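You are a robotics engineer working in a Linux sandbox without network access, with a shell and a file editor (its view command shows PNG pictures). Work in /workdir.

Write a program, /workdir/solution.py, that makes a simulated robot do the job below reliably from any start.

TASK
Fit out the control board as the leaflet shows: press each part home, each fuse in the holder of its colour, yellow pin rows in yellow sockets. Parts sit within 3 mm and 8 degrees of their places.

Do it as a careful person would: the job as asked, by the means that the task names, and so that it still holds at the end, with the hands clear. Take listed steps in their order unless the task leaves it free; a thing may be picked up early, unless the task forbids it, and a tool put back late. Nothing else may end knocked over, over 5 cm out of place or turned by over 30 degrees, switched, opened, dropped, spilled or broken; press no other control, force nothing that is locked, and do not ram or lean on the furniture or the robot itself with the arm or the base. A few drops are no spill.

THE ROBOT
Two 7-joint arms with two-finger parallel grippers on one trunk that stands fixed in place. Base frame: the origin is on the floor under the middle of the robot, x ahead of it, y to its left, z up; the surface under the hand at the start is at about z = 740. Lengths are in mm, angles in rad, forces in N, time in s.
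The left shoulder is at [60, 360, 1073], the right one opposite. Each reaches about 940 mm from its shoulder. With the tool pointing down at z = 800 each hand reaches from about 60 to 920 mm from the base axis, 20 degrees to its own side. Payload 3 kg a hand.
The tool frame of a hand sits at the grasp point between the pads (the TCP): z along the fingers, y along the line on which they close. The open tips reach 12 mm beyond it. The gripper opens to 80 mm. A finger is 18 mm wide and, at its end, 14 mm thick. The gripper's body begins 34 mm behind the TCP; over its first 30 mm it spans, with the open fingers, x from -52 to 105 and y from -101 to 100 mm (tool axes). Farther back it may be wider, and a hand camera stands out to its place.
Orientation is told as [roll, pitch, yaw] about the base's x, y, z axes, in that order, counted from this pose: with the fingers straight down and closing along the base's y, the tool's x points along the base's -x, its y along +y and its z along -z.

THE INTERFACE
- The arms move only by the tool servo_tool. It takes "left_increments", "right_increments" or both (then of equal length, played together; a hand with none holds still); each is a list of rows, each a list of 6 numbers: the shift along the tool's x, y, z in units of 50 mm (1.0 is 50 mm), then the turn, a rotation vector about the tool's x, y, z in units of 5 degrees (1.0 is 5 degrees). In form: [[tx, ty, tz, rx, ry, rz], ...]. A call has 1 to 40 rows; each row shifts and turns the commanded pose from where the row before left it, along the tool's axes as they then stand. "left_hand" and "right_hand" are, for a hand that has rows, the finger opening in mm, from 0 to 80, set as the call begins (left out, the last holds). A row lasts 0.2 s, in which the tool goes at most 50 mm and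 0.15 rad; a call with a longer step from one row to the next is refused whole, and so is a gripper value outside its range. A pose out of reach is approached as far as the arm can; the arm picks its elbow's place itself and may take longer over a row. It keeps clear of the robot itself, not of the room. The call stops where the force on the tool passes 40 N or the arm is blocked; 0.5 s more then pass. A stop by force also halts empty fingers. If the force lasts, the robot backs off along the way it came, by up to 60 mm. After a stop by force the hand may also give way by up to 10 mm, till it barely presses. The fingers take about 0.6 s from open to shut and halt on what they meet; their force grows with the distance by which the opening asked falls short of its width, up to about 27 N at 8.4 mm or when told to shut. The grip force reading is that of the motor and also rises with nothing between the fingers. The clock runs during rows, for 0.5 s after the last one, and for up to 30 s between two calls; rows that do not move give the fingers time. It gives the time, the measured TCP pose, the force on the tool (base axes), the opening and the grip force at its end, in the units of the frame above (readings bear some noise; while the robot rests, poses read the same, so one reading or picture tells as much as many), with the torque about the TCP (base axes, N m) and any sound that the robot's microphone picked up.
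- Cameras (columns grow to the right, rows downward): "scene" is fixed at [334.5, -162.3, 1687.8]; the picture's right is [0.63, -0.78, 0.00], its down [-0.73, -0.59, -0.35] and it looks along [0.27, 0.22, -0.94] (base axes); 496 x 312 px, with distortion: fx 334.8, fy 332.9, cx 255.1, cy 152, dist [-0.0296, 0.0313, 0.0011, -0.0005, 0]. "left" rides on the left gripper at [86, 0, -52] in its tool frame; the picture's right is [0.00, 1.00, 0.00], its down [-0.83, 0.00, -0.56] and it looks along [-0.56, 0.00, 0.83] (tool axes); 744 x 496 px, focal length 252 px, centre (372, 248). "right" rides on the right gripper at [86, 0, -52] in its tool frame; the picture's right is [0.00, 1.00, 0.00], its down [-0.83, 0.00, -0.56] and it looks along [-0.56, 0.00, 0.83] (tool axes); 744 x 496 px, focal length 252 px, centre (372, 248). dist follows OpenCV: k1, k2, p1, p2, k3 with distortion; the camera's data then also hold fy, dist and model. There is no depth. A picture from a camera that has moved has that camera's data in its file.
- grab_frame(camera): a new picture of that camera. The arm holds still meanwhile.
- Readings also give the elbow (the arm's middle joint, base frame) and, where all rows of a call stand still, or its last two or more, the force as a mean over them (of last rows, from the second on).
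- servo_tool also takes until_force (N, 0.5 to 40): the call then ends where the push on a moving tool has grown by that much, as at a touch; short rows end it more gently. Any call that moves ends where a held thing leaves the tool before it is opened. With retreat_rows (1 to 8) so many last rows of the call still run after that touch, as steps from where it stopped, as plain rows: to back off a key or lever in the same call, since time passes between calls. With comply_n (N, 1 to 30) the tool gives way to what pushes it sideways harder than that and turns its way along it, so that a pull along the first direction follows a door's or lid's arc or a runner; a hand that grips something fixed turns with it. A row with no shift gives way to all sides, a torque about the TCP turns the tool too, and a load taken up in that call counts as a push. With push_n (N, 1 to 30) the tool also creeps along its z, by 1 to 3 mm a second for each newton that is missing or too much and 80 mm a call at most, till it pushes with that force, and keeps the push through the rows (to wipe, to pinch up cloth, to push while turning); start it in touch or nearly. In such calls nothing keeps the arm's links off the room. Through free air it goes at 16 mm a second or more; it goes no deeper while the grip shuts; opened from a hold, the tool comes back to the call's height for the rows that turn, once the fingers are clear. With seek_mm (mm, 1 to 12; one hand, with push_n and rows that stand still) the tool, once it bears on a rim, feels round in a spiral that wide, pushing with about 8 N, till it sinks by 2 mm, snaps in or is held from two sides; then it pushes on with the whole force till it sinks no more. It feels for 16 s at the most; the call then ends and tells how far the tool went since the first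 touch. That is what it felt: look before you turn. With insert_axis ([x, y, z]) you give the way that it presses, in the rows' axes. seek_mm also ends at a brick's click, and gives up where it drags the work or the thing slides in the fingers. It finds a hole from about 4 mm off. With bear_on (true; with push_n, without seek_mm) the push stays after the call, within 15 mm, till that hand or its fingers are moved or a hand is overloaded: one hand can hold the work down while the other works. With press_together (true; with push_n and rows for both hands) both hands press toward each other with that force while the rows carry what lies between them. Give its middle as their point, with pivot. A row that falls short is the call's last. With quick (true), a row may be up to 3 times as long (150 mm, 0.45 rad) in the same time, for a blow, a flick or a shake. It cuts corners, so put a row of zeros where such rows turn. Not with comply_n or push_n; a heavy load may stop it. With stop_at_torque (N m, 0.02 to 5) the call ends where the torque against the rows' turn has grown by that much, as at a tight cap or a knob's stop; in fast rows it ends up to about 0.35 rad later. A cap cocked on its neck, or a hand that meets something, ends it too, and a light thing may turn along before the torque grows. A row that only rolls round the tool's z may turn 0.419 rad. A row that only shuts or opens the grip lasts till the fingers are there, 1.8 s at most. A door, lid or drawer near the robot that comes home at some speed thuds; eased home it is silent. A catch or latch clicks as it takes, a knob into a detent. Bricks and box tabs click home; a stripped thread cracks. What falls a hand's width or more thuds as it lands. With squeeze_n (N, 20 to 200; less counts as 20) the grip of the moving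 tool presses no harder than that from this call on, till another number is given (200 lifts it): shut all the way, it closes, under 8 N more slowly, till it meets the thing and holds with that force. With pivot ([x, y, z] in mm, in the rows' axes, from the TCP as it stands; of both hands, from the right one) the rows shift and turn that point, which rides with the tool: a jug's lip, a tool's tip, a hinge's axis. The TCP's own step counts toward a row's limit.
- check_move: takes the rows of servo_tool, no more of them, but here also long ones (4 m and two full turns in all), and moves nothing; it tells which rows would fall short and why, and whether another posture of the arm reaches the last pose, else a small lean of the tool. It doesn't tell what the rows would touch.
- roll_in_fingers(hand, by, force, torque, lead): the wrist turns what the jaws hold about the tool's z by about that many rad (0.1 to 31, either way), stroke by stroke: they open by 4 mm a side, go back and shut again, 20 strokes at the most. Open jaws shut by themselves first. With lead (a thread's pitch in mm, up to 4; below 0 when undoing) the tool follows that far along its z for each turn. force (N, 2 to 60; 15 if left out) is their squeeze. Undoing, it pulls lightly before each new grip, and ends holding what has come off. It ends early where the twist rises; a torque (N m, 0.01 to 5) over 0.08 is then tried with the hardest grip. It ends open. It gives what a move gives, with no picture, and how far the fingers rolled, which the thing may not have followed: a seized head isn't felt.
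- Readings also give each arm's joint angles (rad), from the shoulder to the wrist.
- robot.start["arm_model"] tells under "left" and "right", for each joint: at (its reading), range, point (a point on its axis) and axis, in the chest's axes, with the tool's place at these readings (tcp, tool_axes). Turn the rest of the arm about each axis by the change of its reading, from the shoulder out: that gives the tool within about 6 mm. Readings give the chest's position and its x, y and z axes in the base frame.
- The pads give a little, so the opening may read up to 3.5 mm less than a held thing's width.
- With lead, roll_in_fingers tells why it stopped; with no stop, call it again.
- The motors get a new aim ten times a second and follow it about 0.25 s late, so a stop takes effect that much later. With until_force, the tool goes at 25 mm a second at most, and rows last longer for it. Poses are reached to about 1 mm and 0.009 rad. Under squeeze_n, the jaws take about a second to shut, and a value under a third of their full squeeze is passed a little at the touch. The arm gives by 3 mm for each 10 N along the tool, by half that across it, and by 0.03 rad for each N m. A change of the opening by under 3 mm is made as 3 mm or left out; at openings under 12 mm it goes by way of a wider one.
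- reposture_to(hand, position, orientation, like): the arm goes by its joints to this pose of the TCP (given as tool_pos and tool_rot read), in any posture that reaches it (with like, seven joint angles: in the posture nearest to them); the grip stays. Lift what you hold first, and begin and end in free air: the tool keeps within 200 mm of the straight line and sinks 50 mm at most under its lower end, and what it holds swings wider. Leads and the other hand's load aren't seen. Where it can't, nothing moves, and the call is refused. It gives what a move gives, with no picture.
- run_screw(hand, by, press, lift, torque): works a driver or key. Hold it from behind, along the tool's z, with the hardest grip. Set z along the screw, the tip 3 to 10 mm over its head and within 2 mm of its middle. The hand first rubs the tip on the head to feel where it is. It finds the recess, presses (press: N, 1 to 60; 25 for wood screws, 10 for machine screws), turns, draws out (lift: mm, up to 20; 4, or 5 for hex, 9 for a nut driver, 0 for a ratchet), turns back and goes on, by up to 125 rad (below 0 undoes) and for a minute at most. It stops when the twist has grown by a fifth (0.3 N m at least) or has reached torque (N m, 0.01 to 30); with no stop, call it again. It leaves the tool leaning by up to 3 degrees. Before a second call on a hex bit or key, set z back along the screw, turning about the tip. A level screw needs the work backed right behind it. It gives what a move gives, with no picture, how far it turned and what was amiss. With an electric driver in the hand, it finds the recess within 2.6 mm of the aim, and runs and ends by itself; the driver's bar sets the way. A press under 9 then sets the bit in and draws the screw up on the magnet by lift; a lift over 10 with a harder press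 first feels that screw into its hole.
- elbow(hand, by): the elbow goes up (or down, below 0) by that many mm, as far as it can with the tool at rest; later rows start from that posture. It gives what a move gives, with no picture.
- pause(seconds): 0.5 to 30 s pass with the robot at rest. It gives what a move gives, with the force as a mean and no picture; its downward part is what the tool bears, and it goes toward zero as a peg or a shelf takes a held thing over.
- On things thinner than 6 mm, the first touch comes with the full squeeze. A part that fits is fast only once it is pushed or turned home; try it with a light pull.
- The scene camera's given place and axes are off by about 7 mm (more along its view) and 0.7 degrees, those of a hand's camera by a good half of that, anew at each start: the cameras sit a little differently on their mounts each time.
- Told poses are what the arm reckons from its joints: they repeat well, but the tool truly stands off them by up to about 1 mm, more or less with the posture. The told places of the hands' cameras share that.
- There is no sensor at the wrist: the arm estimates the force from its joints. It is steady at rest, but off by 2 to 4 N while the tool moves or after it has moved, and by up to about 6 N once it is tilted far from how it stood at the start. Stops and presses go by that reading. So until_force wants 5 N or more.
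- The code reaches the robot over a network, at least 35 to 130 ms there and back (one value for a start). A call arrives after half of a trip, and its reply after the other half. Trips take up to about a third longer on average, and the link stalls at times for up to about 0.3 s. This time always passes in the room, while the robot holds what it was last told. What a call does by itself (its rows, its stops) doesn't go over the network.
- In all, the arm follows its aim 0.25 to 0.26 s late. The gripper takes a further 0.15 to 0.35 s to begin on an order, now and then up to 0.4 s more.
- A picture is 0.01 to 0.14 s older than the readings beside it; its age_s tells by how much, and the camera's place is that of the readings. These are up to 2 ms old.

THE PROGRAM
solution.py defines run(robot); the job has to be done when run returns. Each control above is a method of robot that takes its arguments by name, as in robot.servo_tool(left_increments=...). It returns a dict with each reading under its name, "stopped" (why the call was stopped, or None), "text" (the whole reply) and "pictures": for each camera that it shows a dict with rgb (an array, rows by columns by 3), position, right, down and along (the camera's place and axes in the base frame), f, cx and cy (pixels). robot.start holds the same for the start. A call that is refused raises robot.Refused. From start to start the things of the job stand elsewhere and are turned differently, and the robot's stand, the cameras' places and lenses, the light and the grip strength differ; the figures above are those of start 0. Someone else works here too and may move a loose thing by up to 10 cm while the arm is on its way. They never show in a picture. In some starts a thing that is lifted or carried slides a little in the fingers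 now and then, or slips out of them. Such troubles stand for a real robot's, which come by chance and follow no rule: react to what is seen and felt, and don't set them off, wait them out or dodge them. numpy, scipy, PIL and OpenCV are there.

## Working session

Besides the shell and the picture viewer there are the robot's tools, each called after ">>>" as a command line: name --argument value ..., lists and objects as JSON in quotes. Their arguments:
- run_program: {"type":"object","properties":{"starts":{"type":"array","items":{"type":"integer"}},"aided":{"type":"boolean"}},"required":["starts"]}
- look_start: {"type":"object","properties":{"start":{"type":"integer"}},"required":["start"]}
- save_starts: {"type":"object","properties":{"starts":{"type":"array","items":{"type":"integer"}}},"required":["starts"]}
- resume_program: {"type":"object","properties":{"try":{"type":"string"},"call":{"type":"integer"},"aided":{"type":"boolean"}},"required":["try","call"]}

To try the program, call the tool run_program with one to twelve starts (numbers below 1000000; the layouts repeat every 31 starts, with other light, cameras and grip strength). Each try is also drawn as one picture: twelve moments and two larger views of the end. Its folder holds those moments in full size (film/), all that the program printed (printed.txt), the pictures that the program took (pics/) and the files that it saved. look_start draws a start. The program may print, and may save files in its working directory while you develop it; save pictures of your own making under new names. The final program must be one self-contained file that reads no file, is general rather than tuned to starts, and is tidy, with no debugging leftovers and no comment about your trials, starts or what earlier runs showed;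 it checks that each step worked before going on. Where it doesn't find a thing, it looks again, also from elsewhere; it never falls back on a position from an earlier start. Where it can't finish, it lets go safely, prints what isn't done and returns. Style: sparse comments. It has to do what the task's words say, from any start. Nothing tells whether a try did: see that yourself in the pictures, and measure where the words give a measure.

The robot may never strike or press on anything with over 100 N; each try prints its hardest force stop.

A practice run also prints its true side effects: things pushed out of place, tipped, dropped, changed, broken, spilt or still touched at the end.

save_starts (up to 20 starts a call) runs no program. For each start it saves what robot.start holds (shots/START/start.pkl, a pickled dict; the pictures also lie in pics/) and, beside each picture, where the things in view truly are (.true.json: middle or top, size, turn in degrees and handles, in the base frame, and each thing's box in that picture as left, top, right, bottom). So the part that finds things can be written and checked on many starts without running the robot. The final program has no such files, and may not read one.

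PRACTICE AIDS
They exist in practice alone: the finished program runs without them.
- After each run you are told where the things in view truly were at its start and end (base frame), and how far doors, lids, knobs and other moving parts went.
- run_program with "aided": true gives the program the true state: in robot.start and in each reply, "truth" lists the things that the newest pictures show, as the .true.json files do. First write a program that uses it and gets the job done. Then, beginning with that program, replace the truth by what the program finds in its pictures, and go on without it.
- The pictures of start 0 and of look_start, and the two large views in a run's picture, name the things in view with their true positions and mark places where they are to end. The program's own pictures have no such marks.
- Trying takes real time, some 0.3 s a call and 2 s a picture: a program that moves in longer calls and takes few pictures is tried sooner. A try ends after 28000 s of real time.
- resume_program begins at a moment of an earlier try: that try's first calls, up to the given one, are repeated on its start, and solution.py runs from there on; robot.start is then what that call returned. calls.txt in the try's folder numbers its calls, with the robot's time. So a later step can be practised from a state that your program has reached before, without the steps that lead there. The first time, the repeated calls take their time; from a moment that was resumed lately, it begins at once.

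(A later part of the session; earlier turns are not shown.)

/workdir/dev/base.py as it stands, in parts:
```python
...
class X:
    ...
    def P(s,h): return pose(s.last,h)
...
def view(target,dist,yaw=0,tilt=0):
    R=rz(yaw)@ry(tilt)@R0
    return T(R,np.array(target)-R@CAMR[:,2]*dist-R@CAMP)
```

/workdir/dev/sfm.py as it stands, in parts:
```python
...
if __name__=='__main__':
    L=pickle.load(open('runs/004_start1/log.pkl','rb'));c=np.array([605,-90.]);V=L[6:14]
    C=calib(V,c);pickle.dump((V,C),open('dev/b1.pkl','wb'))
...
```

View /workdir/v/a.png

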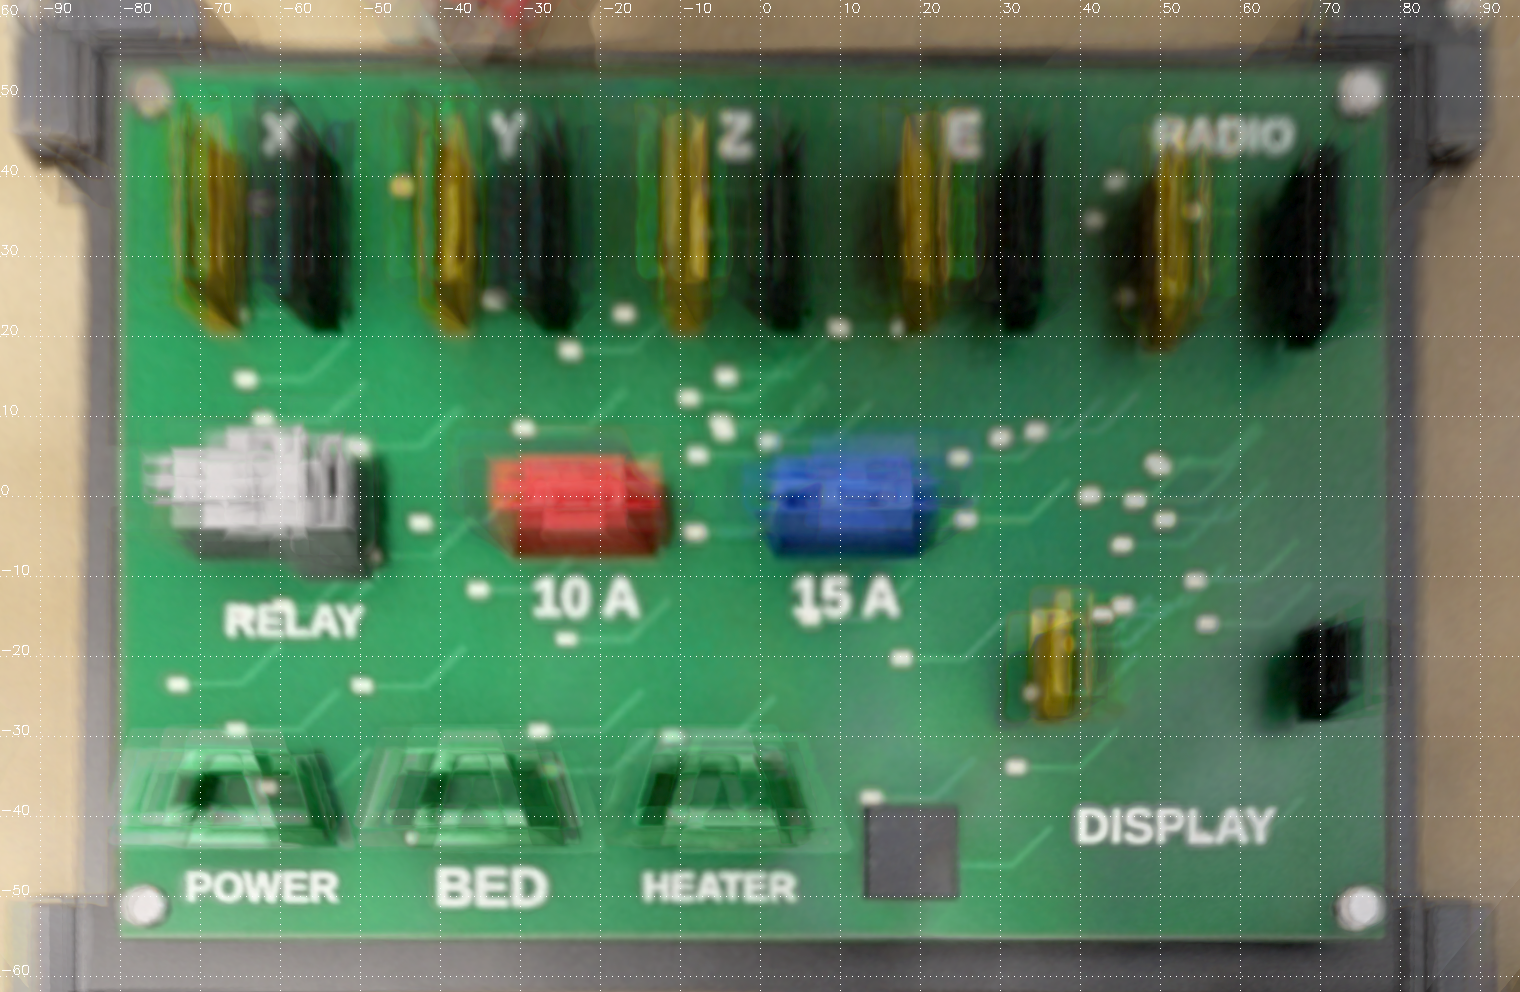

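View /workdir/v/b.png

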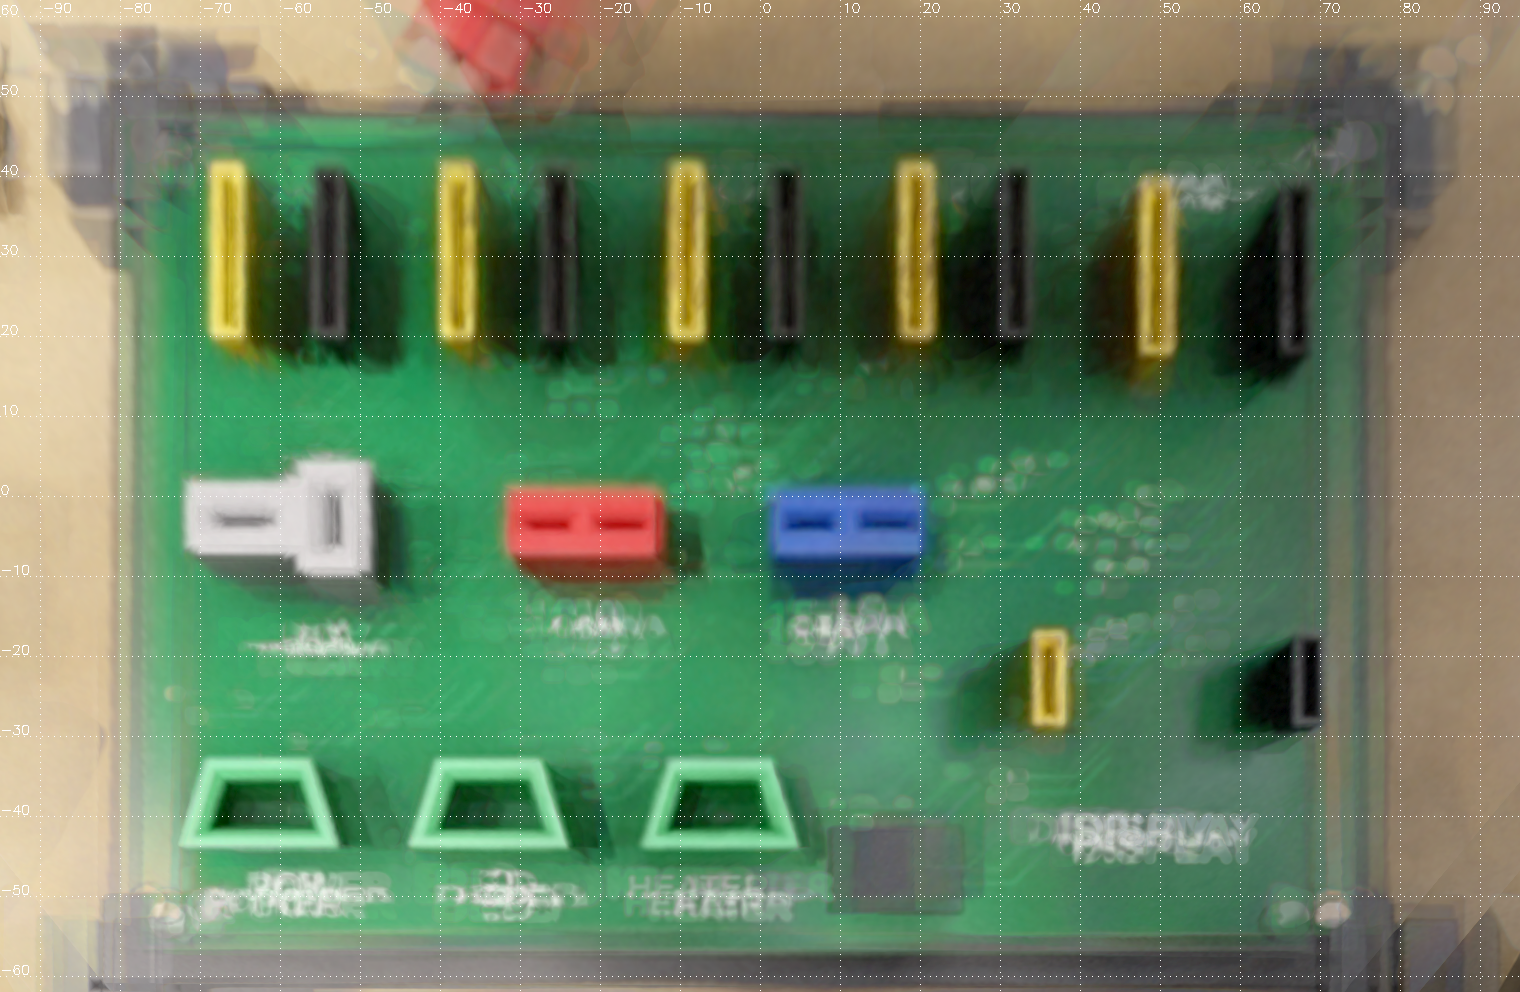

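```bash
cd /workdir; mkdir -p src; cat > src/00_geometry.py <<'E'
"""Fits out the control board: finds each part, turns it upright between the hands and presses it home."""
from functools import lru_cache
from itertools import product

import cv2
import numpy as np
from scipy.optimize import least_squares
from scipy.spatial import ConvexHull
from scipy.spatial.transform import Rotation

HANDS = ("left", "right")
OTHER = {"left": "right", "right": "left"}
inv = np.linalg.inv
norm = np.linalg.norm


class Trouble(Exception):
    """A step did not work."""


# ---------------------------------------------------------------- geometry

def frame(rot=None, at=(0, 0, 0)):
    pose = np.eye(4)
    if rot is not None:
        pose[:3, :3] = rot
    pose[:3, 3] = at
    return pose


def shift(x=0.0, y=0.0, z=0.0):
    return frame(at=(x, y, z))


def turn(x=0.0, y=0.0, z=0.0):
    """A turn by a rotation vector given in degrees."""
    return exp(np.r_[np.radians([x, y, z]), 0, 0, 0])


def exp(step):
    return frame(cv2.Rodrigues(np.array(step[:3], float))[0], step[3:6])


def log(pose):
    return np.r_[Rotation.from_matrix(pose[:3, :3]).as_rotvec(), pose[:3, 3]]


def apart(a, b):
    """Distance in mm and angle in degrees between two poses."""
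    d = log(inv(a) @ b)
    return norm(d[3:]), np.degrees(norm(d[:3]))


def apply(pose, points):
    return np.asarray(points, float) @ pose[:3, :3].T + pose[:3, 3]


def placed(pose, at):
    return frame(pose[:3, :3], at)


def between(a, b, share):
    d = log(inv(a) @ b) * share
    return a @ exp(d)


def unit(v):
    return np.asarray(v, float) / norm(v)


def align(a, b):
    """The least turn that takes direction a to direction b."""
    return frame(Rotation.align_vectors([b], [a])[0].as_matrix())


def stiffness(degrees, mm):
    """Information matrix of a pose known to so many degrees and mm about and along its axes."""
    return np.diag(np.r_[np.radians(np.broadcast_to(degrees, 3)), np.broadcast_to(mm, 3)] ** -2.0)


def carry(pose):
    """Maps a small step of frame A, in its own axes, to that of the frame at A @ pose."""
    rot, at = pose[:3, :3], pose[:3, 3]
    out = np.zeros((6, 6))
    out[:3, :3] = out[3:, 3:] = rot.T
    out[3:, :3] = -rot.T @ np.cross(np.eye(3), at)
    return out


DOWN = turn(y=180)
E
cat > src/10_shapes.py <<'E'


# ---------------------------------------------------------------- shapes

PAINT = {
    "white": (205, 205, 205), "black": (32, 32, 34), "grey": (120, 120, 123), "steel": (150, 148, 145),
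    "gold": (165, 120, 45), "yellow": (205, 170, 35), "blue": (25, 55, 150), "navy": (15, 35, 105),
    "red": (190, 45, 42), "wine": (150, 40, 42), "purple": (70, 35, 115), "green": (75, 175, 100),
    "mint": (110, 210, 140), "slate": (65, 65, 70), "copper": (150, 100, 80), "ivory": (185, 185, 187),
    "finger": (150, 150, 147), "pad": (28, 27, 26), "screen": (14, 15, 22),
    "yellow slot": (130, 105, 15), "black slot": (14, 14, 15), "red slot": (120, 25, 22),
    "blue slot": (15, 30, 95), "ivory slot": (85, 85, 87), "mint slot": (35, 110, 60),
}
PAINTS = list(PAINT)


def block(x, y, wide, deep, z0, z1, paint):
    return [(x + i * wide / 2, y + j * deep / 2) for i, j in ((-1, -1), (1, -1), (1, 1), (-1, 1))], z0, z1, paint


def wedge(y0, y1, front, back, z0, z1, paint):
    return [(-front / 2, y0), (front / 2, y0), (back / 2, y1), (-back / 2, y1)], z0, z1, paint


def disc(x, y, radius, z0, z1, paint):
    a = np.arange(8) * np.pi / 4 + np.pi / 8
    return np.c_[x + radius * np.cos(a), y + radius * np.sin(a)], z0, z1, paint


class Shape:
    """A thing built of upright prisms (outline, bottom, top, paint); a flat prism is a mark on a top."""

    def __init__(self, prisms):
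        verts, self.faces, normals, owner, paints, low, high = [], [], [], [], [], [], []
        for k, (outline, z0, z1, paint) in enumerate(prisms):
            outline, n, base = np.array(outline, float), len(outline), len(verts)
            verts += [(*p, z) for z in (z0, z1) for p in outline]
            sides = [(base + n + np.arange(n), (0, 0, 1))]
            if z1 > z0:
                sides.append((base + np.arange(n), (0, 0, -1)))
                for i in range(n):
                    j = (i + 1) % n
                    dx, dy = outline[j] - outline[i]
                    sides.append((base + np.array([i, j, n + j, n + i]), unit((dy, -dx, 0))))
            for face, normal in sides:
                self.faces.append(face)
                normals.append(normal)
                owner.append(k)
                paints.append(PAINTS.index(paint))
            low.append((*outline.min(0), z0))
            high.append((*outline.max(0), z1))
        self.verts, self.normals, self.owner = np.array(verts), np.array(normals, float), np.array(owner)
        self.low, self.high = np.array(low), np.array(high)
        self.offsets = (self.normals * self.verts[[f[0] for f in self.faces]]).sum(1)
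        axis = abs(self.normals).argmax(1)
        self.tints = np.array(paints) * 6 + axis * 2 + (self.normals[np.arange(len(axis)), axis] > 0)
        self.centre = (self.verts.min(0) + self.verts.max(0)) / 2
        self.radius = norm(self.verts - self.centre, axis=1).max()
        self.below = self.high[:, None] <= self.low[None] + 1e-6
        self.orders = {}

    def order(self, eye):
        """The faces that look toward the eye, the hindmost first."""
        under, over = eye < self.high, eye > self.low
        key = under.tobytes() + over.tobytes()
        if key not in self.orders:
            above = self.below.transpose(1, 0, 2)
            hides = ((~self.below | under[:, None]) & (~above | over[:, None])).all(2)
            meshed = ~(self.below | above).any(2)
            hides = np.where(meshed, np.tri(len(hides), k=-1, dtype=bool), hides)
            np.fill_diagonal(hides, False)
            rank = np.zeros(len(hides), int)
            for _ in rank:
                new = (hides * (rank + 1)).max(1)
                if (new == rank).all():
                    break
                rank = new
            self.orders[key] = np.argsort(rank[self.owner], kind="stable")
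        faces = self.orders[key]
        return faces[(self.normals @ eye > self.offsets + 1e-3)[faces]]
E
cat > src/20_vision.py <<'E'


# ---------------------------------------------------------------- fitting shapes to pictures

def paint_priors():
    colours = np.array(list(PAINT.values()), float)
    springs = []
    for colour in colours:
        along = unit(colour)
        pale = np.ones(3) - along * along.sum()
        spring = 0.04 * np.eye(3) + 1.2 * (np.eye(3) - np.outer(along, along))
        if norm(pale) > 0.2:
            spring -= 0.85 * np.outer(unit(pale), unit(pale))
        springs.append(spring)
    return colours, np.array(springs)


COLOURS, SPRINGS = paint_priors()
WOOD = unit((196, 160, 108))


def blurred(image, sigma):
    return cv2.GaussianBlur(image, (0, 0), sigma, borderType=cv2.BORDER_REPLICATE)


def strangeness(image):
    """How far each pixel's colour is from the greys and browns that the parts lie on."""
    grey = unit((1, 1, 1))
    warm = unit(WOOD - grey * (WOOD @ grey))
    light, warmth = image @ grey, image @ warm
    limit = light * (WOOD @ warm) / (WOOD @ grey)
    excess = warmth - np.clip(warmth, -0.04 * light, 1.25 * limit)
    off = np.maximum(abs(image @ np.cross(grey, warm)) - 0.03 * light, 0)
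    return np.hypot(excess, off).astype(np.float32)


class View:
    """A picture with the pose of its camera; things that stand in it are listed as (shape, pose)."""

    def __init__(self, image, pose, focal, centre, blur=1.0, things=()):
        self.image, self.pose, self.focal, self.centre = image, pose, focal, np.array(centre, float)
        self.blur, self.things = blur, list(things)

    def project(self, points):
        p = apply(inv(self.pose), points)
        return p[..., :2] / np.maximum(p[..., 2:], 1.0) * self.focal + self.centre

    def sees(self, point, border=15):
        u, v = self.project(point)
        return border < u < self.image.shape[1] - border and border < v < BODY_ROW - border

    def ground(self, pixel, z):
        ray = self.pose[:3, :3] @ np.r_[(np.asarray(pixel) - self.centre) / self.focal, 1]
        return self.pose[:3, 3] + ray * (z - self.pose[2, 3]) / ray[2]


BODY_ROW = 440


class Patch:
    """A window of a view, in which a shape is drawn and compared with what the camera saw."""

    def __init__(self, view, shape, points, border=8, step=1, fine=3, things=None, plain=0.0):
        uv = view.project(points)
        low = np.maximum(np.floor(uv.min(0)) - border, 0).astype(int)
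        high = np.minimum(np.ceil(uv.max(0)) + border, (view.image.shape[1], BODY_ROW)).astype(int)
        self.w, self.h = w, h = np.maximum(high - low, 0) // step
        self.empty = min(w, h) < 6
        if self.empty:
            return
        self.view, self.shape, self.step, self.fine = view, shape, step, fine
        crop = view.image[low[1]:low[1] + h * step, low[0]:low[0] + w * step]
        self.image = blurred(cv2.resize(crop, (w, h), interpolation=cv2.INTER_AREA), 0.6)
        self.blur = np.hypot(view.blur / step, 0.6)
        self.focal = view.focal * fine / step
        self.centre = (view.centre - low) * fine / step - 0.5
        self.cell = (np.arange(h * fine)[:, None] // fine * w + np.arange(w * fine) // fine).astype(np.int32)
        self.to_camera = inv(view.pose)
        self.scale = 9 + 0.09 * float(np.median(self.image.mean(2)))
        self.strange = plain * np.minimum(strangeness(self.image), 4 * self.scale) ** 2
        self.backdrop = np.zeros(self.cell.shape, np.int32)
        self.depth = np.zeros(self.cell.shape, np.float32)
        tints = [-1]
        for k, (thing, pose) in enumerate(view.things if things is None else things):
            labels, planes = self.draw(thing, self.to_camera @ pose)
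            rows, cols = np.nonzero(labels)
            face = labels[rows, cols].astype(int) - 1
            near = self.nearness(planes[face], rows, cols)
            keep = near > self.depth[rows, cols]
            rows, cols = rows[keep], cols[keep]
            self.depth[rows, cols] = near[keep]
            self.backdrop[rows, cols] = face[keep] + len(tints)
            tints += list(thing.tints + 6 * len(PAINTS) * (k + 1))
        self.first = len(tints)
        self.hidden = bool(self.depth.any())
        kinds, self.group = np.unique(np.r_[tints, shape.tints], return_inverse=True)
        self.paint = kinds // 6 % len(PAINTS)
        self.own = (kinds >= 0) & (kinds < 6 * len(PAINTS))

    def draw(self, shape, pose):
        rot, at = pose[:3, :3], pose[:3, 3]
        p = shape.verts @ rot.T + at
        uv = p[:, :2] / np.maximum(p[:, 2:], 5.0) * self.focal + self.centre
        uv = np.round(uv * 16).astype(np.int32)
        labels = np.zeros(self.cell.shape, np.uint16)
        if p[:, 2].min() > 5:
            for k in shape.order(-at @ rot):
                cv2.fillConvexPoly(labels, uv[shape.faces[k]], int(k) + 1, cv2.LINE_8, 4)
        normals = shape.normals @ rot.T
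        reach = shape.offsets + normals @ at
        return labels, normals / np.where(abs(reach) < 1e-3, 1e-3, reach)[:, None]

    def nearness(self, planes, rows, cols):
        x, y = (cols - self.centre[0]) / self.focal, (rows - self.centre[1]) / self.focal
        return planes[:, 0] * x + planes[:, 1] * y + planes[:, 2]

    def colours(self, cover, groups, wanted, weight):
        """Colours of the face groups: those that explain the picture best while keeping near their paint."""
        n = len(groups)
        springs = SPRINGS[self.paint[groups]] * (cover.sum(0) + 1)[:, None, None]
        paints = COLOURS[self.paint[groups]]
        pull = np.einsum("kij,kj->ki", springs, paints)
        weighted = cover.T * weight
        system = np.zeros((3 * n + 1, 3 * n + 1))
        system[:-1, :-1] = np.kron(weighted @ cover, np.eye(3))
        index = np.arange(3 * n).reshape(n, 3)
        system[index[:, :, None], index[:, None, :]] += springs
        system[:-1, -1] = system[-1, :-1] = -pull.ravel()
        system[-1, -1] = (pull * paints).sum() + 1e-3
        answer = np.linalg.solve(system, np.r_[(weighted @ wanted).ravel(), 0])
        colours = answer[:-1].reshape(n, 3)
        off = colours - answer[-1] * paints
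        return colours.astype(np.float32), np.einsum("ki,kij,kj->", off, springs, off)

    def compare(self, pose, slope=True):
        """The misfit at this pose and, with slope, its normal equations for a step in the shape's axes."""
        w, h, fine = self.w, self.h, self.fine
        seen = self.to_camera @ pose
        labels, planes = self.draw(self.shape, seen)
        if self.hidden:
            rows, cols = np.nonzero((labels > 0) & (self.depth > 0))
            behind = self.nearness(planes[labels[rows, cols] - 1], rows, cols) < self.depth[rows, cols]
            labels[rows[behind], cols[behind]] = 0
        tags = self.group[np.where(labels > 0, labels + (self.first - 1), self.backdrop)]
        groups = np.flatnonzero(np.bincount(np.r_[0, tags.ravel()]))
        self.area = np.count_nonzero(labels) / fine ** 2
        if self.area < 3:
            return 1e9, np.zeros((6, 6)), np.zeros(6)
        index = np.zeros(len(self.paint), np.int32)
        index[groups] = np.arange(len(groups))
        tags, n = index[tags], len(groups)
        cover = np.bincount((self.cell * n + tags).ravel(), minlength=w * h * n).astype(np.float32)
        cover = blurred(cover.reshape(h, w, n) / fine ** 2, self.blur)
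        bare = cover[..., :1]
        sure = np.where(bare > 0.97, 1 / (1 + self.strange[..., None] / 40), 1e-7).astype(np.float32)
        stack = np.concatenate([self.image * sure, sure], 2)
        wide = cv2.resize(blurred(cv2.resize(stack, None, fx=0.25, fy=0.25, interpolation=cv2.INTER_AREA), 2), (w, h))
        stack = blurred(stack, 2.0) + 0.02 * wide
        ground = (stack[..., :3] / stack[..., 3:]).reshape(-1, 3)
        cover, bare = cover.reshape(-1, n)[:, 1:], bare.reshape(-1, 1)
        wanted = self.image.reshape(-1, 3) - bare * ground
        weight = np.ones(w * h, np.float32)
        for _ in range(2):
            colours, strain = self.colours(cover, groups[1:], wanted, weight)
            miss = wanted - cover @ colours
            size = (miss * miss).sum(1) / (3 * self.scale ** 2)
            weight = 1 / np.sqrt(1 + size)
        self.miss = miss
        cost = (2 / weight - 2).sum() + (strain + bare[:, 0] @ self.strange.ravel()) / (3 * self.scale ** 2)
        if not slope:
            return cost, None, None

        # Each step between two drawn samples is a bit of edge that moves with the nearer surface.
        palette = np.r_[np.zeros((1, 3), np.float32), colours]
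        span = 1 / np.maximum(apply(seen, self.shape.centre)[2] + np.array([1, -1]) * self.shape.radius, 5)
        cells, values = [], []
        for axis, (dr, dc) in enumerate(((0, 1), (1, 0))):
            rows, cols = np.nonzero(tags[dr:, dc:] != tags[:h * fine - dr, :w * fine - dc])
            near, moves, shades = [], [], []
            for r, c in ((rows, cols), (rows + dr, cols + dc)):
                face = labels[r, c].astype(int)
                own = np.clip(self.nearness(planes[face - 1], r, c), *span)
                near.append(np.where(face > 0, own, self.depth[r, c]))
                moves.append(face > 0)
                shades.append(np.where(tags[r, c, None] > 0, palette[tags[r, c]], ground[self.cell[r, c]]))
            keep = np.where(near[0] > near[1], moves[0], moves[1])
            rows, cols, close = rows[keep], cols[keep], np.maximum(*near)[keep, None]
            ray = np.c_[(cols - self.centre[0]) / self.focal, (rows - self.centre[1]) / self.focal, np.ones(len(rows))]
            push = (np.eye(3)[axis] - ray[:, axis, None] * np.eye(3)[2]) * close * self.focal @ seen[:3, :3]
            lever = (ray / close - seen[:3, 3]) @ seen[:3, :3]
            flow = np.c_[np.cross(lever, push), push]
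            values.append(((shades[0] - shades[1])[keep, :, None] * flow[:, None]).reshape(-1, 18))
            cells.append(self.cell[rows, cols])
        spots = (np.concatenate(cells)[:, None] * 18 + np.arange(18)).ravel()
        change = np.bincount(spots, np.concatenate(values).ravel(), w * h * 18).astype(np.float32)
        change = blurred(change.reshape(h, w, 18) / fine ** 2, self.blur).reshape(-1, 6)
        weighted = change.T * (np.repeat(weight, 3) / (3 * self.scale ** 2))
        return cost, (weighted @ change).astype(float), (weighted @ miss.ravel()).astype(float)


def fit(patches, pose, prior=None, slack=0.0, rounds=12):
    """Moves a pose till the patches match. prior is (pose, information); each view may be off by slack mm.

    Returns the pose, its misfit and the information that the pictures gave on it."""
    patches = [p for p in patches if not p.empty]
    centre, spring = prior or (pose, stiffness(60, 30))
    views = list(dict.fromkeys(p.view for p in patches))
    n = 6 + 3 * len(views)
    give = max(slack, 1e-4) ** -2
    offsets, best, gain = np.zeros((len(views), 3)), None, 1.0
    for _ in range(rounds + 1):
        system, pull = np.diag(np.r_[np.zeros(6), np.full(n - 6, give)]), np.r_[np.zeros(6), -give * offsets.ravel()]
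        away = log(inv(pose) @ centre)
        cost, area = away @ spring @ away + give * (offsets ** 2).sum(), 0
        for patch in patches:
            k = views.index(patch.view)
            misfit, square, slope = patch.compare(pose @ shift(*offsets[k]))
            if patch.area >= 3:
                link = np.eye(6, n)
                link[3:, 6 + 3 * k:9 + 3 * k] = np.eye(3)
                system += link.T @ square @ link
                pull += link.T @ slope
                cost, area = cost + misfit, area + patch.area
        cost += 1e9 * (area == 0)
        if best is None or cost < best[1]:
            known = system[:6, :6] - system[:6, 6:] @ np.linalg.solve(system[6:, 6:], system[6:, :6])
            system[:6, :6] += spring
            pull[:6] += spring @ away
            step = np.linalg.solve(system + 0.002 * np.diag(np.diag(system)), pull)
            best, gain = (pose, cost, known, offsets), min(gain * 1.5, 2.0)
            if max(abs(step[:3]).max() * 15, abs(step[3:]).max()) < 0.01:
                break
        else:
            gain /= 3
            if gain < 0.15:
                break
        pose = best[0] @ exp(gain * step[:6])
        offsets = best[3] + gain * step[6:].reshape(-1, 3)
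    return best[:3]
E
cat > dev/models0.py <<'E'
def rows_(d,half,y,n,P):
    out=[]
    for s,c in((-1,'yellow'),(1,'black')):
        out.append(block(s*half,y,P['hw'],n*2.54,0,P['hh'],c))
        out+=[block(s*half,y+(i-(n-1)/2)*2.54,P['pw'],P['pw'],-P['pl'],0,'gold') for i in range(n)]
    return out
def m_driver(P):
    z=P['hh'];t=z+P['pt']
    o=rows_(0,P['half'],0,8,P)+[block(0,0,P['w'],P['d'],z,t,'white'),block(0,0,P['sw'],P['sd'],t+P['gap'],t+P['base'],'navy')]
    return o+[block(0,(i-2.5)*(P['sd']-P['fin'])/5,P['sw'],P['fin'],t+P['base'],P['top'],'navy') for i in range(6)]
def m_radio(P):
    z=P['hh'];t=z+P['pt']
    return rows_(0,P['half'],P['ry'],8,P)+[block(0,0,P['w'],P['d'],z,t,'purple'),block(0,P['sy'],P['sw'],P['sd'],t,P['top'],'steel'),block(-P['half'],P['ry'],P['mw'],P['md'],t,t+.1,'yellow'),block(0,P['ay'],P['aw'],P['ad'],t,t,'copper')]
def m_display(P):
    z=P['hh'];t=z+P['pt']
    return rows_(0,P['half'],P['ry'],4,P)+[block(0,0,P['w'],P['d'],z,t,'wine'),block(0,P['sy'],P['sw'],P['sd'],t,P['top'],'white'),block(-P['half'],P['ry'],P['mw'],P['md'],t,t+.1,'yellow'),block(0,P['ay'],P['aw'],P['ad'],P['top'],P['top'],'screen')]
def m_fuse(P,c='blue'):
    return [block(s*P['half'],0,P['bw'],.65,-P['pl'],0,'steel') for s in(-1,1)]+[block(0,0,P['w'],P['d'],0,P['lip'],c),block(0,0,P['lw'],P['ld'],P['lip'],P['top'],c)]
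def m_relay(P):
    return [block(-P['x1'],0,P['bw'],P['bt'],-P['pl'],0,'gold'),block(P['x2'],0,P['bt'],P['bw'],-P['pl'],0,'gold'),block(0,0,P['w'],P['d'],0,P['top'],'grey')]
def m_plug(P):
    return [wedge(P['y0'],P['y1'],P['f'],P['b'],-P['pl'],0,'green'),block(0,0,P['w'],P['d'],0,P['top'],'green')]+[disc(s*P['sx'],P['sy'],P['sr'],P['top'],P['top']+P['sh'],'steel') for s in(-1,1)]
H=dict(hw=2.54,hh=2.5,pw=.7,pl=6,pt=1.6)
PAR={'driver':dict(H,half=6.35,w=15.2,d=20.3,sw=9,sd=14,gap=.5,base=3,fin=1.,top=16),
 'radio':dict(H,half=8.7,ry=-2,w=21,d=26,sy=-3.5,sw=14,sd=16,top=7.6,mw=2.4,md=20,ay=9,aw=14,ad=5),
 'display':dict(H,half=16.3,ry=0,w=37,d=26,sy=0,sw=29,sd=22,top=8,mw=2.4,md=10,ay=0,aw=25,ad=18),
 'fuse':dict(half=4.65,bw=5.2,pl=6.8,w=19,d=4,lip=10.5,lw=19.1,ld=5.1,top=12.3),
 'relay':dict(x1=5.5,x2=5.5,bw=7,bt=.9,pl=10,w=23,d=15.5,top=23),
 'plug':dict(y0=-3.5,y1=3.5,f=13,b=8,pl=8,w=15,d=12,top=13.5,sx=3.6,sy=0,sr=2.2,sh=.5)}
MK={'driver':m_driver,'radio':m_radio,'display':m_display,'fuse':m_fuse,'relay':m_relay,'plug':m_plug}
def mk(k,P=None):
    b=k.split()[-1];P=P or PAR[b]
    return Shape(m_fuse(P,k.split()[0]) if b=='fuse' else MK[b](P))
# board, z=0 at PCB top
BP=dict(h=8.5,sw=4.4,sl=22.6,slw=2.0,sll=20.4,dx0=-60,dp=29,dy=32,dh=6.35,rx=60,ry=30,rh=8.7,sx=54,sy=-22,shf=16.3,sl4=12.4,sll4=10.2,
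 f1=-21,f2=12,fy=-2,fw=19.8,fd=8.6,fh=8.5,fs=4.65,fsw=6.6,fsd=1.8,r1=-64.3,r2=-53,ryy=-2,rw=14.5,rd=9,rhh=9.5,rsw=8.4,rsd=2.2,
 p0=-62,pp=29,py=-38,pf=20,pb=13.2,pd=11.2,ph=8.5,pif=14.5,pib=10,pid=7.4,cx=20,cy=-44,cw=12,ch=1.2,kx=76.5,ky=51.5,kr=2.7,kh=1.)
def m_board(P):
    def pair(x,y,half,l,ll): return [b for s,c in((-1,'yellow'),(1,'black')) for b in(block(x+s*half,y,P['sw'],l,0,P['h'],c),block(x+s*half,y,P['slw'],ll,P['h'],P['h'],c+' slot'))]
    F=[pair(P['dx0']+i*P['dp'],P['dy'],P['dh'],P['sl'],P['sll']) for i in range(4)]+[pair(P['rx'],P['ry'],P['rh'],P['sl'],P['sll'])]
    for x,c in((P['f1'],'red'),(P['f2'],'blue')):F.append([block(x,P['fy'],P['fw'],P['fd'],0,P['fh'],c)]+[block(x+s*P['fs'],P['fy'],P['fsw'],P['fsd'],P['fh'],P['fh'],c+' slot') for s in(-1,1)])
    h=P['rhh'];y=P['ryy'];a=P['r1']-P['rw']/2;b=P['r2']-P['rd']/2
    F.append([block((a+b)/2,y,b-a,P['rd'],0,h,'ivory'),block(P['r2'],y,P['rd'],P['rw'],0,h,'ivory'),block(P['r1'],y,P['rsw'],P['rsd'],h,h,'ivory slot'),block(P['r2'],y,P['rsd'],P['rsw'],h,h,'ivory slot')])
    F.append(pair(P['sx'],P['sy'],P['shf'],P['sl4'],P['sll4']))
    for i in range(3):
        F.append([(np.array(o)+[P['p0']+i*P['pp'],P['py']],a,b,c) for o,a,b,c in(wedge(-P['pd']/2,P['pd']/2,P['pf'],P['pb'],0,P['ph'],'mint'),wedge(-P['pid']/2,P['pid']/2,P['pif'],P['pib'],P['ph'],P['ph'],'mint slot'))])
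    F.append([block(P['cx'],P['cy'],P['cw'],P['cw'],0,P['ch'],'slate')])
    F+=[[disc(a*P['kx'],b*P['ky'],P['kr'],0,P['kh'],'white')] for a in(-1,1) for b in(-1,1)]
    return [Shape(f) for f in F]
E
cat > dev/t_board.py <<'E'
import pickle,time,sys
for f in('src/00_geometry.py','src/10_shapes.py','src/20_vision.py','dev/models0.py'):exec(open(f).read())
np.set_printoptions(precision=2,suppress=True,linewidth=160)
def mkview(p,C=None,blur=1.):
    if C is None:C=frame(np.stack([p['right'],p['down'],p['along']],1),p['position'])
    return View(p['rgb'].astype('f4'),C,p['f'],(p['cx'],p['cy']),blur)
def show(ps,pose,sc=3):
    out=[]
    for p in ps:
        p.compare(pose);im=p.image;m=p.miss.reshape(im.shape)
        out.append(cv2.resize(np.clip(np.vstack([im,im-m,128+2*m]),0,255).astype('u1')[...,::-1],None,fx=sc,fy=sc,interpolation=cv2.INTER_CUBIC))
    h=max(o.shape[0] for o in out)
    return np.hstack([np.pad(o,((0,h-len(o)),(0,2),(0,0))) for o in out])
if __name__=='__main__':
    V,C=pickle.load(open('dev/b1.pkl','rb'));F=m_board(BP)
    for p,c in zip(V,C):
        v=mkview(p,c);B=shift(604,-89,766.5)@turn(z=-90);t=time.time()
        for step in(2,1):
            ps=[Patch(v,f,apply(B,f.verts),6,step,things=[(g,B) for g in F if g is not f and norm(g.centre-f.centre)<40]) for f in F if v.sees(apply(B,f.centre))]
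            B,cost,H=fit(ps,B)
        print(B[:3,3],np.degrees(log(turn(z=90)@B)[:3]),round(cost),np.sqrt(np.diag(inv(H)))*[57,57,57,1,1,1],round(time.time()-t,1))
        if p is V[2]:cv2.imwrite('v/a.png',show(ps[:12],B,2))
E
export OMP_NUM_THREADS=1; python3 dev/t_board.py
```

```text
[604.73 -88.92 763.88] [ 0.18 -0.27 -0.02] 14671 [0.04 0.03 0.01 0.01 0.01 0.03] 0.2
[605.01 -88.98 764.77] [-0.37 -0.14 -0.17] 20835 [0.02 0.02 0.01 0.01 0.01 0.02] 0.2
[605.08 -89.57 764.89] [-0.16 -0.14 -0.14] 26762 [0.01 0.01 0.01 0.01 0.01 0.01] 0.3
[604.93 -88.38 765.02] [-0.34  0.   -0.01] 32873 [0.01 0.01 0.01 0.01 0.01 0.01] 0.1
[604.72 -89.58 764.62] [ 0.08 -0.19  0.01] 29299 [0.01 0.01 0.01 0.01 0.01 0.01] 0.2
[604.52 -88.43 764.85] [-0.38  0.03 -0.07] 40489 [0.01 0.01 0.01 0.01 0.01 0.01] 0.2
[604.41 -88.14 764.88] [-0.42 -0.03  0.07] 28699 [0.03 0.02 0.01 0.01 0.01 0.02] 0.2
[604.61 -90.3  763.96] [ 0.24 -0.02  0.04] 26114 [0.03 0.02 0.01 0.01 0.01 0.02] 0.2
```

```bash
cd /workdir; cat > dev/opt_board.py <<'E'
exec(open('dev/t_board.py').read().split("if __name__")[0])
from multiprocessing import Pool
data=[]
for run,c,sel in(('runs/004_start1',(605,-90),[1,3,7,8,9,10,11,12,13]),('runs/009_start10',(655,60),[1,2,3,4,18,19,20,21]),('runs/009_start11',(605,-40),[1,2,4,5])):
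    L=pickle.load(open(run+'/log.pkl','rb'))
    for i in sel:data.append([mkview(L[i]),shift(*c,765.5)@turn(z=-90)])
def patches(v,B,F,step=1,F0=None,which=None):
    F0=F0 or F
    return [Patch(v,f,apply(B,f0.verts),5*step,step,4 if step==1 else 2,things=[(g,B) for g in F if g is not f and norm(g.centre-f.centre)<40]) for k,(f,f0) in enumerate(zip(F,F0)) if v.sees(apply(B,f0.centre)) and (which is None or k in which)]
def refit(P,steps):
    F=m_board(P)
    for d in data:
        for s in steps:d[1]=fit(patches(d[0],d[1],F,s),d[1])[0]
        cs={}
        for b in(.4,.6,.8,1.,1.2,1.5):
            d[0].blur=b;cs[b]=sum(p.compare(d[1],False)[0] for p in patches(d[0],d[1],F) if not p.empty)
        d[0].blur=min(cs,key=cs.get)
P=dict(BP);refit(P,(4,4,2,1));print([d[0].blur for d in data])
def one(k):
    F0=m_board(P);c=[];w=[i for i,(a,b) in enumerate(zip(F0,m_board(dict(P,**{k:P[k]+1})))) if not np.allclose(a.verts,b.verts)]
    for e in(-.3,0,.3):
        F=m_board(dict(P,**{k:P[k]+e}));c.append(sum(p.compare(B,False)[0] for v,B in data for p in patches(v,B,F,1,F0,w) if not p.empty))
    cur=c[0]+c[2]-2*c[1]
    return np.clip((c[0]-c[2])/2/cur*.3,-.5,.5) if cur>0 else .4*np.sign(c[0]-c[2])
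keys=[k for k in P if k not in('dx0','dp','dy')]
for it in range(7):
    with Pool(2) as pool:r=pool.map(one,keys)
    for k,e in zip(keys,r):P[k]+=.7*e
    refit(P,(1,))
    if it>4:print({k:round(float(v),2) for k,v in P.items()})
print(np.array([d[1][:3,3] for d in data]).round(1).tolist());pickle.dump(P,open('dev/BP.pkl','wb'))
v,B=data[4];cv2.imwrite('v/a.png',show(patches(v,B,m_board(P))[:13],B,2))
E
export OMP_NUM_THREADS=1; time python3 dev/opt_board.py
```

```text
[0.6, 0.6, 0.4, 0.4, 0.6, 0.6, 0.6, 0.4, 0.6, 0.6, 0.6, 0.6, 0.6, 0.4, 0.4, 0.4, 0.4, 0.4, 0.4, 0.4, 0.4]
{'h': 7.89, 'sw': 3.93, 'sl': 21.31, 'slw': 1.24, 'sll': 19.11, 'dx0': -60.0, 'dp': 29.0, 'dy': 32.0, 'dh': 6.41, 'rx': 60.01, 'ry': 30.09, 'rh': 8.9, 'sx': 54.01, 'sy': -21.99, 'shf': 16.52, 'sl4': 11.1, 'sll4': 8.83, 'f1': -21.16, 'f2': 12.19, 'fy': -2.34, 'fw': 18.45, 'fd': 8.46, 'fh': 8.42, 'fs': 4.7, 'fsw': 6.49, 'fsd': 2.07, 'r1': -63.61, 'r2': -52.54, 'ryy': -2.25, 'rw': 14.37, 'rd': 8.95, 'rhh': 9.4, 'rsw': 7.45, 'rsd': 2.02, 'p0': -62.15, 'pp': 29.02, 'py': -37.89, 'pf': 20.05, 'pb': 13.25, 'pd': 11.08, 'ph': 8.4, 'pif': 14.51, 'pib': 9.96, 'pid': 7.0, 'cx': 19.94, 'cy': -44.06, 'cw': 11.74, 'ch': 0.87, 'kx': 76.36, 'ky': 51.01, 'kr': 2.37, 'kh': 1.14}
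{'h': 7.81, 'sw': 3.94, 'sl': 21.25, 'slw': 1.24, 'sll': 18.91, 'dx0': -60.0, 'dp': 29.0, 'dy': 32.0, 'dh': 6.42, 'rx': 60.01, 'ry': 30.07, 'rh': 8.9, 'sx': 54.01, 'sy': -21.98, 'shf': 16.53, 'sl4': 11.1, 'sll4': 8.74, 'f1': -21.17, 'f2': 12.16, 'fy': -2.36, 'fw': 18.47, 'fd': 8.44, 'fh': 8.44, 'fs': 4.69, 'fsw': 6.49, 'fsd': 2.07, 'r1': -63.57, 'r2': -52.52, 'ryy': -2.27, 'rw': 14.37, 'rd': 8.94, 'rhh': 9.42, 'rsw': 7.49, 'rsd': 2.02, 'p0': -62.16, 'pp': 29.02, 'py': -37.87, 'pf': 20.05, 'pb': 13.25, 'pd': 11.07, 'ph': 8.36, 'pif': 14.49, 'pib': 9.97, 'pid': 7.0, 'cx': 19.92, 'cy': -44.04, 'cw': 11.75, 'ch': 0.85, 'kx': 76.34, 'ky': 50.99, 'kr': 2.37, 'kh': 1.13}
[[610.4, -91.5, 764.9], [613.7, -84.8, 761.6], [608.8, -91.8, 759.6], [609.0, -92.2, 759.5], [609.0, -91.9, 759.7], [608.9, -91.9, 759.4], [608.8, -92.3, 759.4], [609.0, -86.3, 759.6], [603.9, -95.0, 759.1], [655.0, 56.8, 771.9], [653.6, 56.5, 772.1], [657.1, 57.9, 772.3], [653.2, 58.3, 771.7], [647.5, 64.1, 769.0], [650.2, 62.3, 770.3], [648.0, 57.6, 769.2], [652.6, 67.8, 768.9], [602.9, -44.2, 770.9], [602.2, -44.5, 770.2], [601.7, -42.9, 771.0], [608.1, -38.5, 771.1]]
real	1m42.049s
user	2m23.795s
sys	0m0.841s
```

View /workdir/v/a.png

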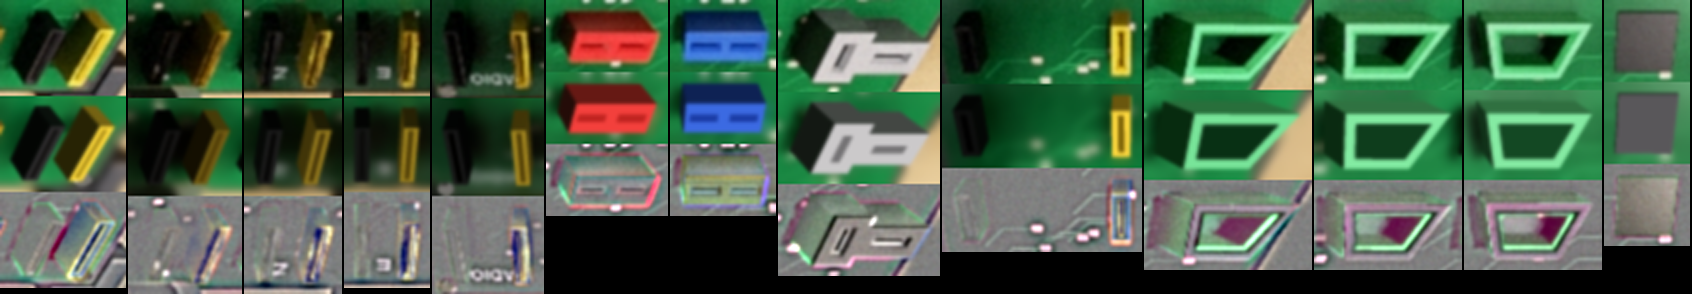

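```bash
cd /workdir; python3 - <<'E'
s=open('src/20_vision.py').read()
s=s.replace("things=None, plain=0.0):","things=None, plain=0.0, strict=0.05):")
s=s.replace("self.view, self.shape, self.step, self.fine = view, shape, step, fine","self.view, self.shape, self.step, self.fine, self.strict = view, shape, step, fine, strict")
s=s.replace("springs = SPRINGS[self.paint[groups]] * (cover.sum(0) + 1)[:, None, None]","springs = SPRINGS[self.paint[groups]] * (self.strict * cover.sum(0) + 1)[:, None, None]")
s=s.replace("""        sure = np.where(bare > 0.97, 1 / (1 + self.strange[..., None] / 40), 1e-7).astype(np.float32)
""","""        clear = np.clip(cv2.erode(bare, np.ones((3, 3))) * 10 - 9, 0, 1)
        sure = (clear / (1 + self.strange / 40) + 1e-7).astype(np.float32)[..., None]
""")
open('src/20_vision.py','w').write(s)
E
sed -i "s/P=dict(BP);refit/P=pickle.load(open('dev\/BP.pkl','rb'));refit/; s/if it>4:print/if it>5:print/; s/^print(np.array.*tolist());//" dev/opt_board.py
export OMP_NUM_THREADS=1; python3 dev/opt_board.py
```

```text
[0.6, 1.2, 0.8, 0.6, 0.8, 0.8, 1.0, 0.8, 0.6, 0.8, 0.8, 0.8, 0.8, 0.4, 0.6, 0.6, 0.6, 0.4, 0.4, 0.4, 0.4]
{'h': 7.59, 'sw': 3.74, 'sl': 21.07, 'slw': 1.73, 'sll': 19.35, 'dx0': -60.0, 'dp': 29.0, 'dy': 32.0, 'dh': 6.43, 'rx': 59.96, 'ry': 30.04, 'rh': 8.83, 'sx': 54.02, 'sy': -21.82, 'shf': 16.56, 'sl4': 11.22, 'sll4': 9.32, 'f1': -21.25, 'f2': 11.99, 'fy': -2.43, 'fw': 18.77, 'fd': 8.4, 'fh': 8.71, 'fs': 4.67, 'fsw': 6.85, 'fsd': 2.2, 'r1': -63.43, 'r2': -52.4, 'ryy': -2.39, 'rw': 14.32, 'rd': 8.95, 'rhh': 9.67, 'rsw': 7.64, 'rsd': 2.1, 'p0': -62.22, 'pp': 29.01, 'py': -37.74, 'pf': 20.03, 'pb': 13.25, 'pd': 11.0, 'ph': 8.22, 'pif': 14.57, 'pib': 10.03, 'pid': 7.05, 'cx': 19.82, 'cy': -43.97, 'cw': 11.81, 'ch': 0.67, 'kx': 76.1, 'ky':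 50.87, 'kr': 2.48, 'kh': 1.03}
```

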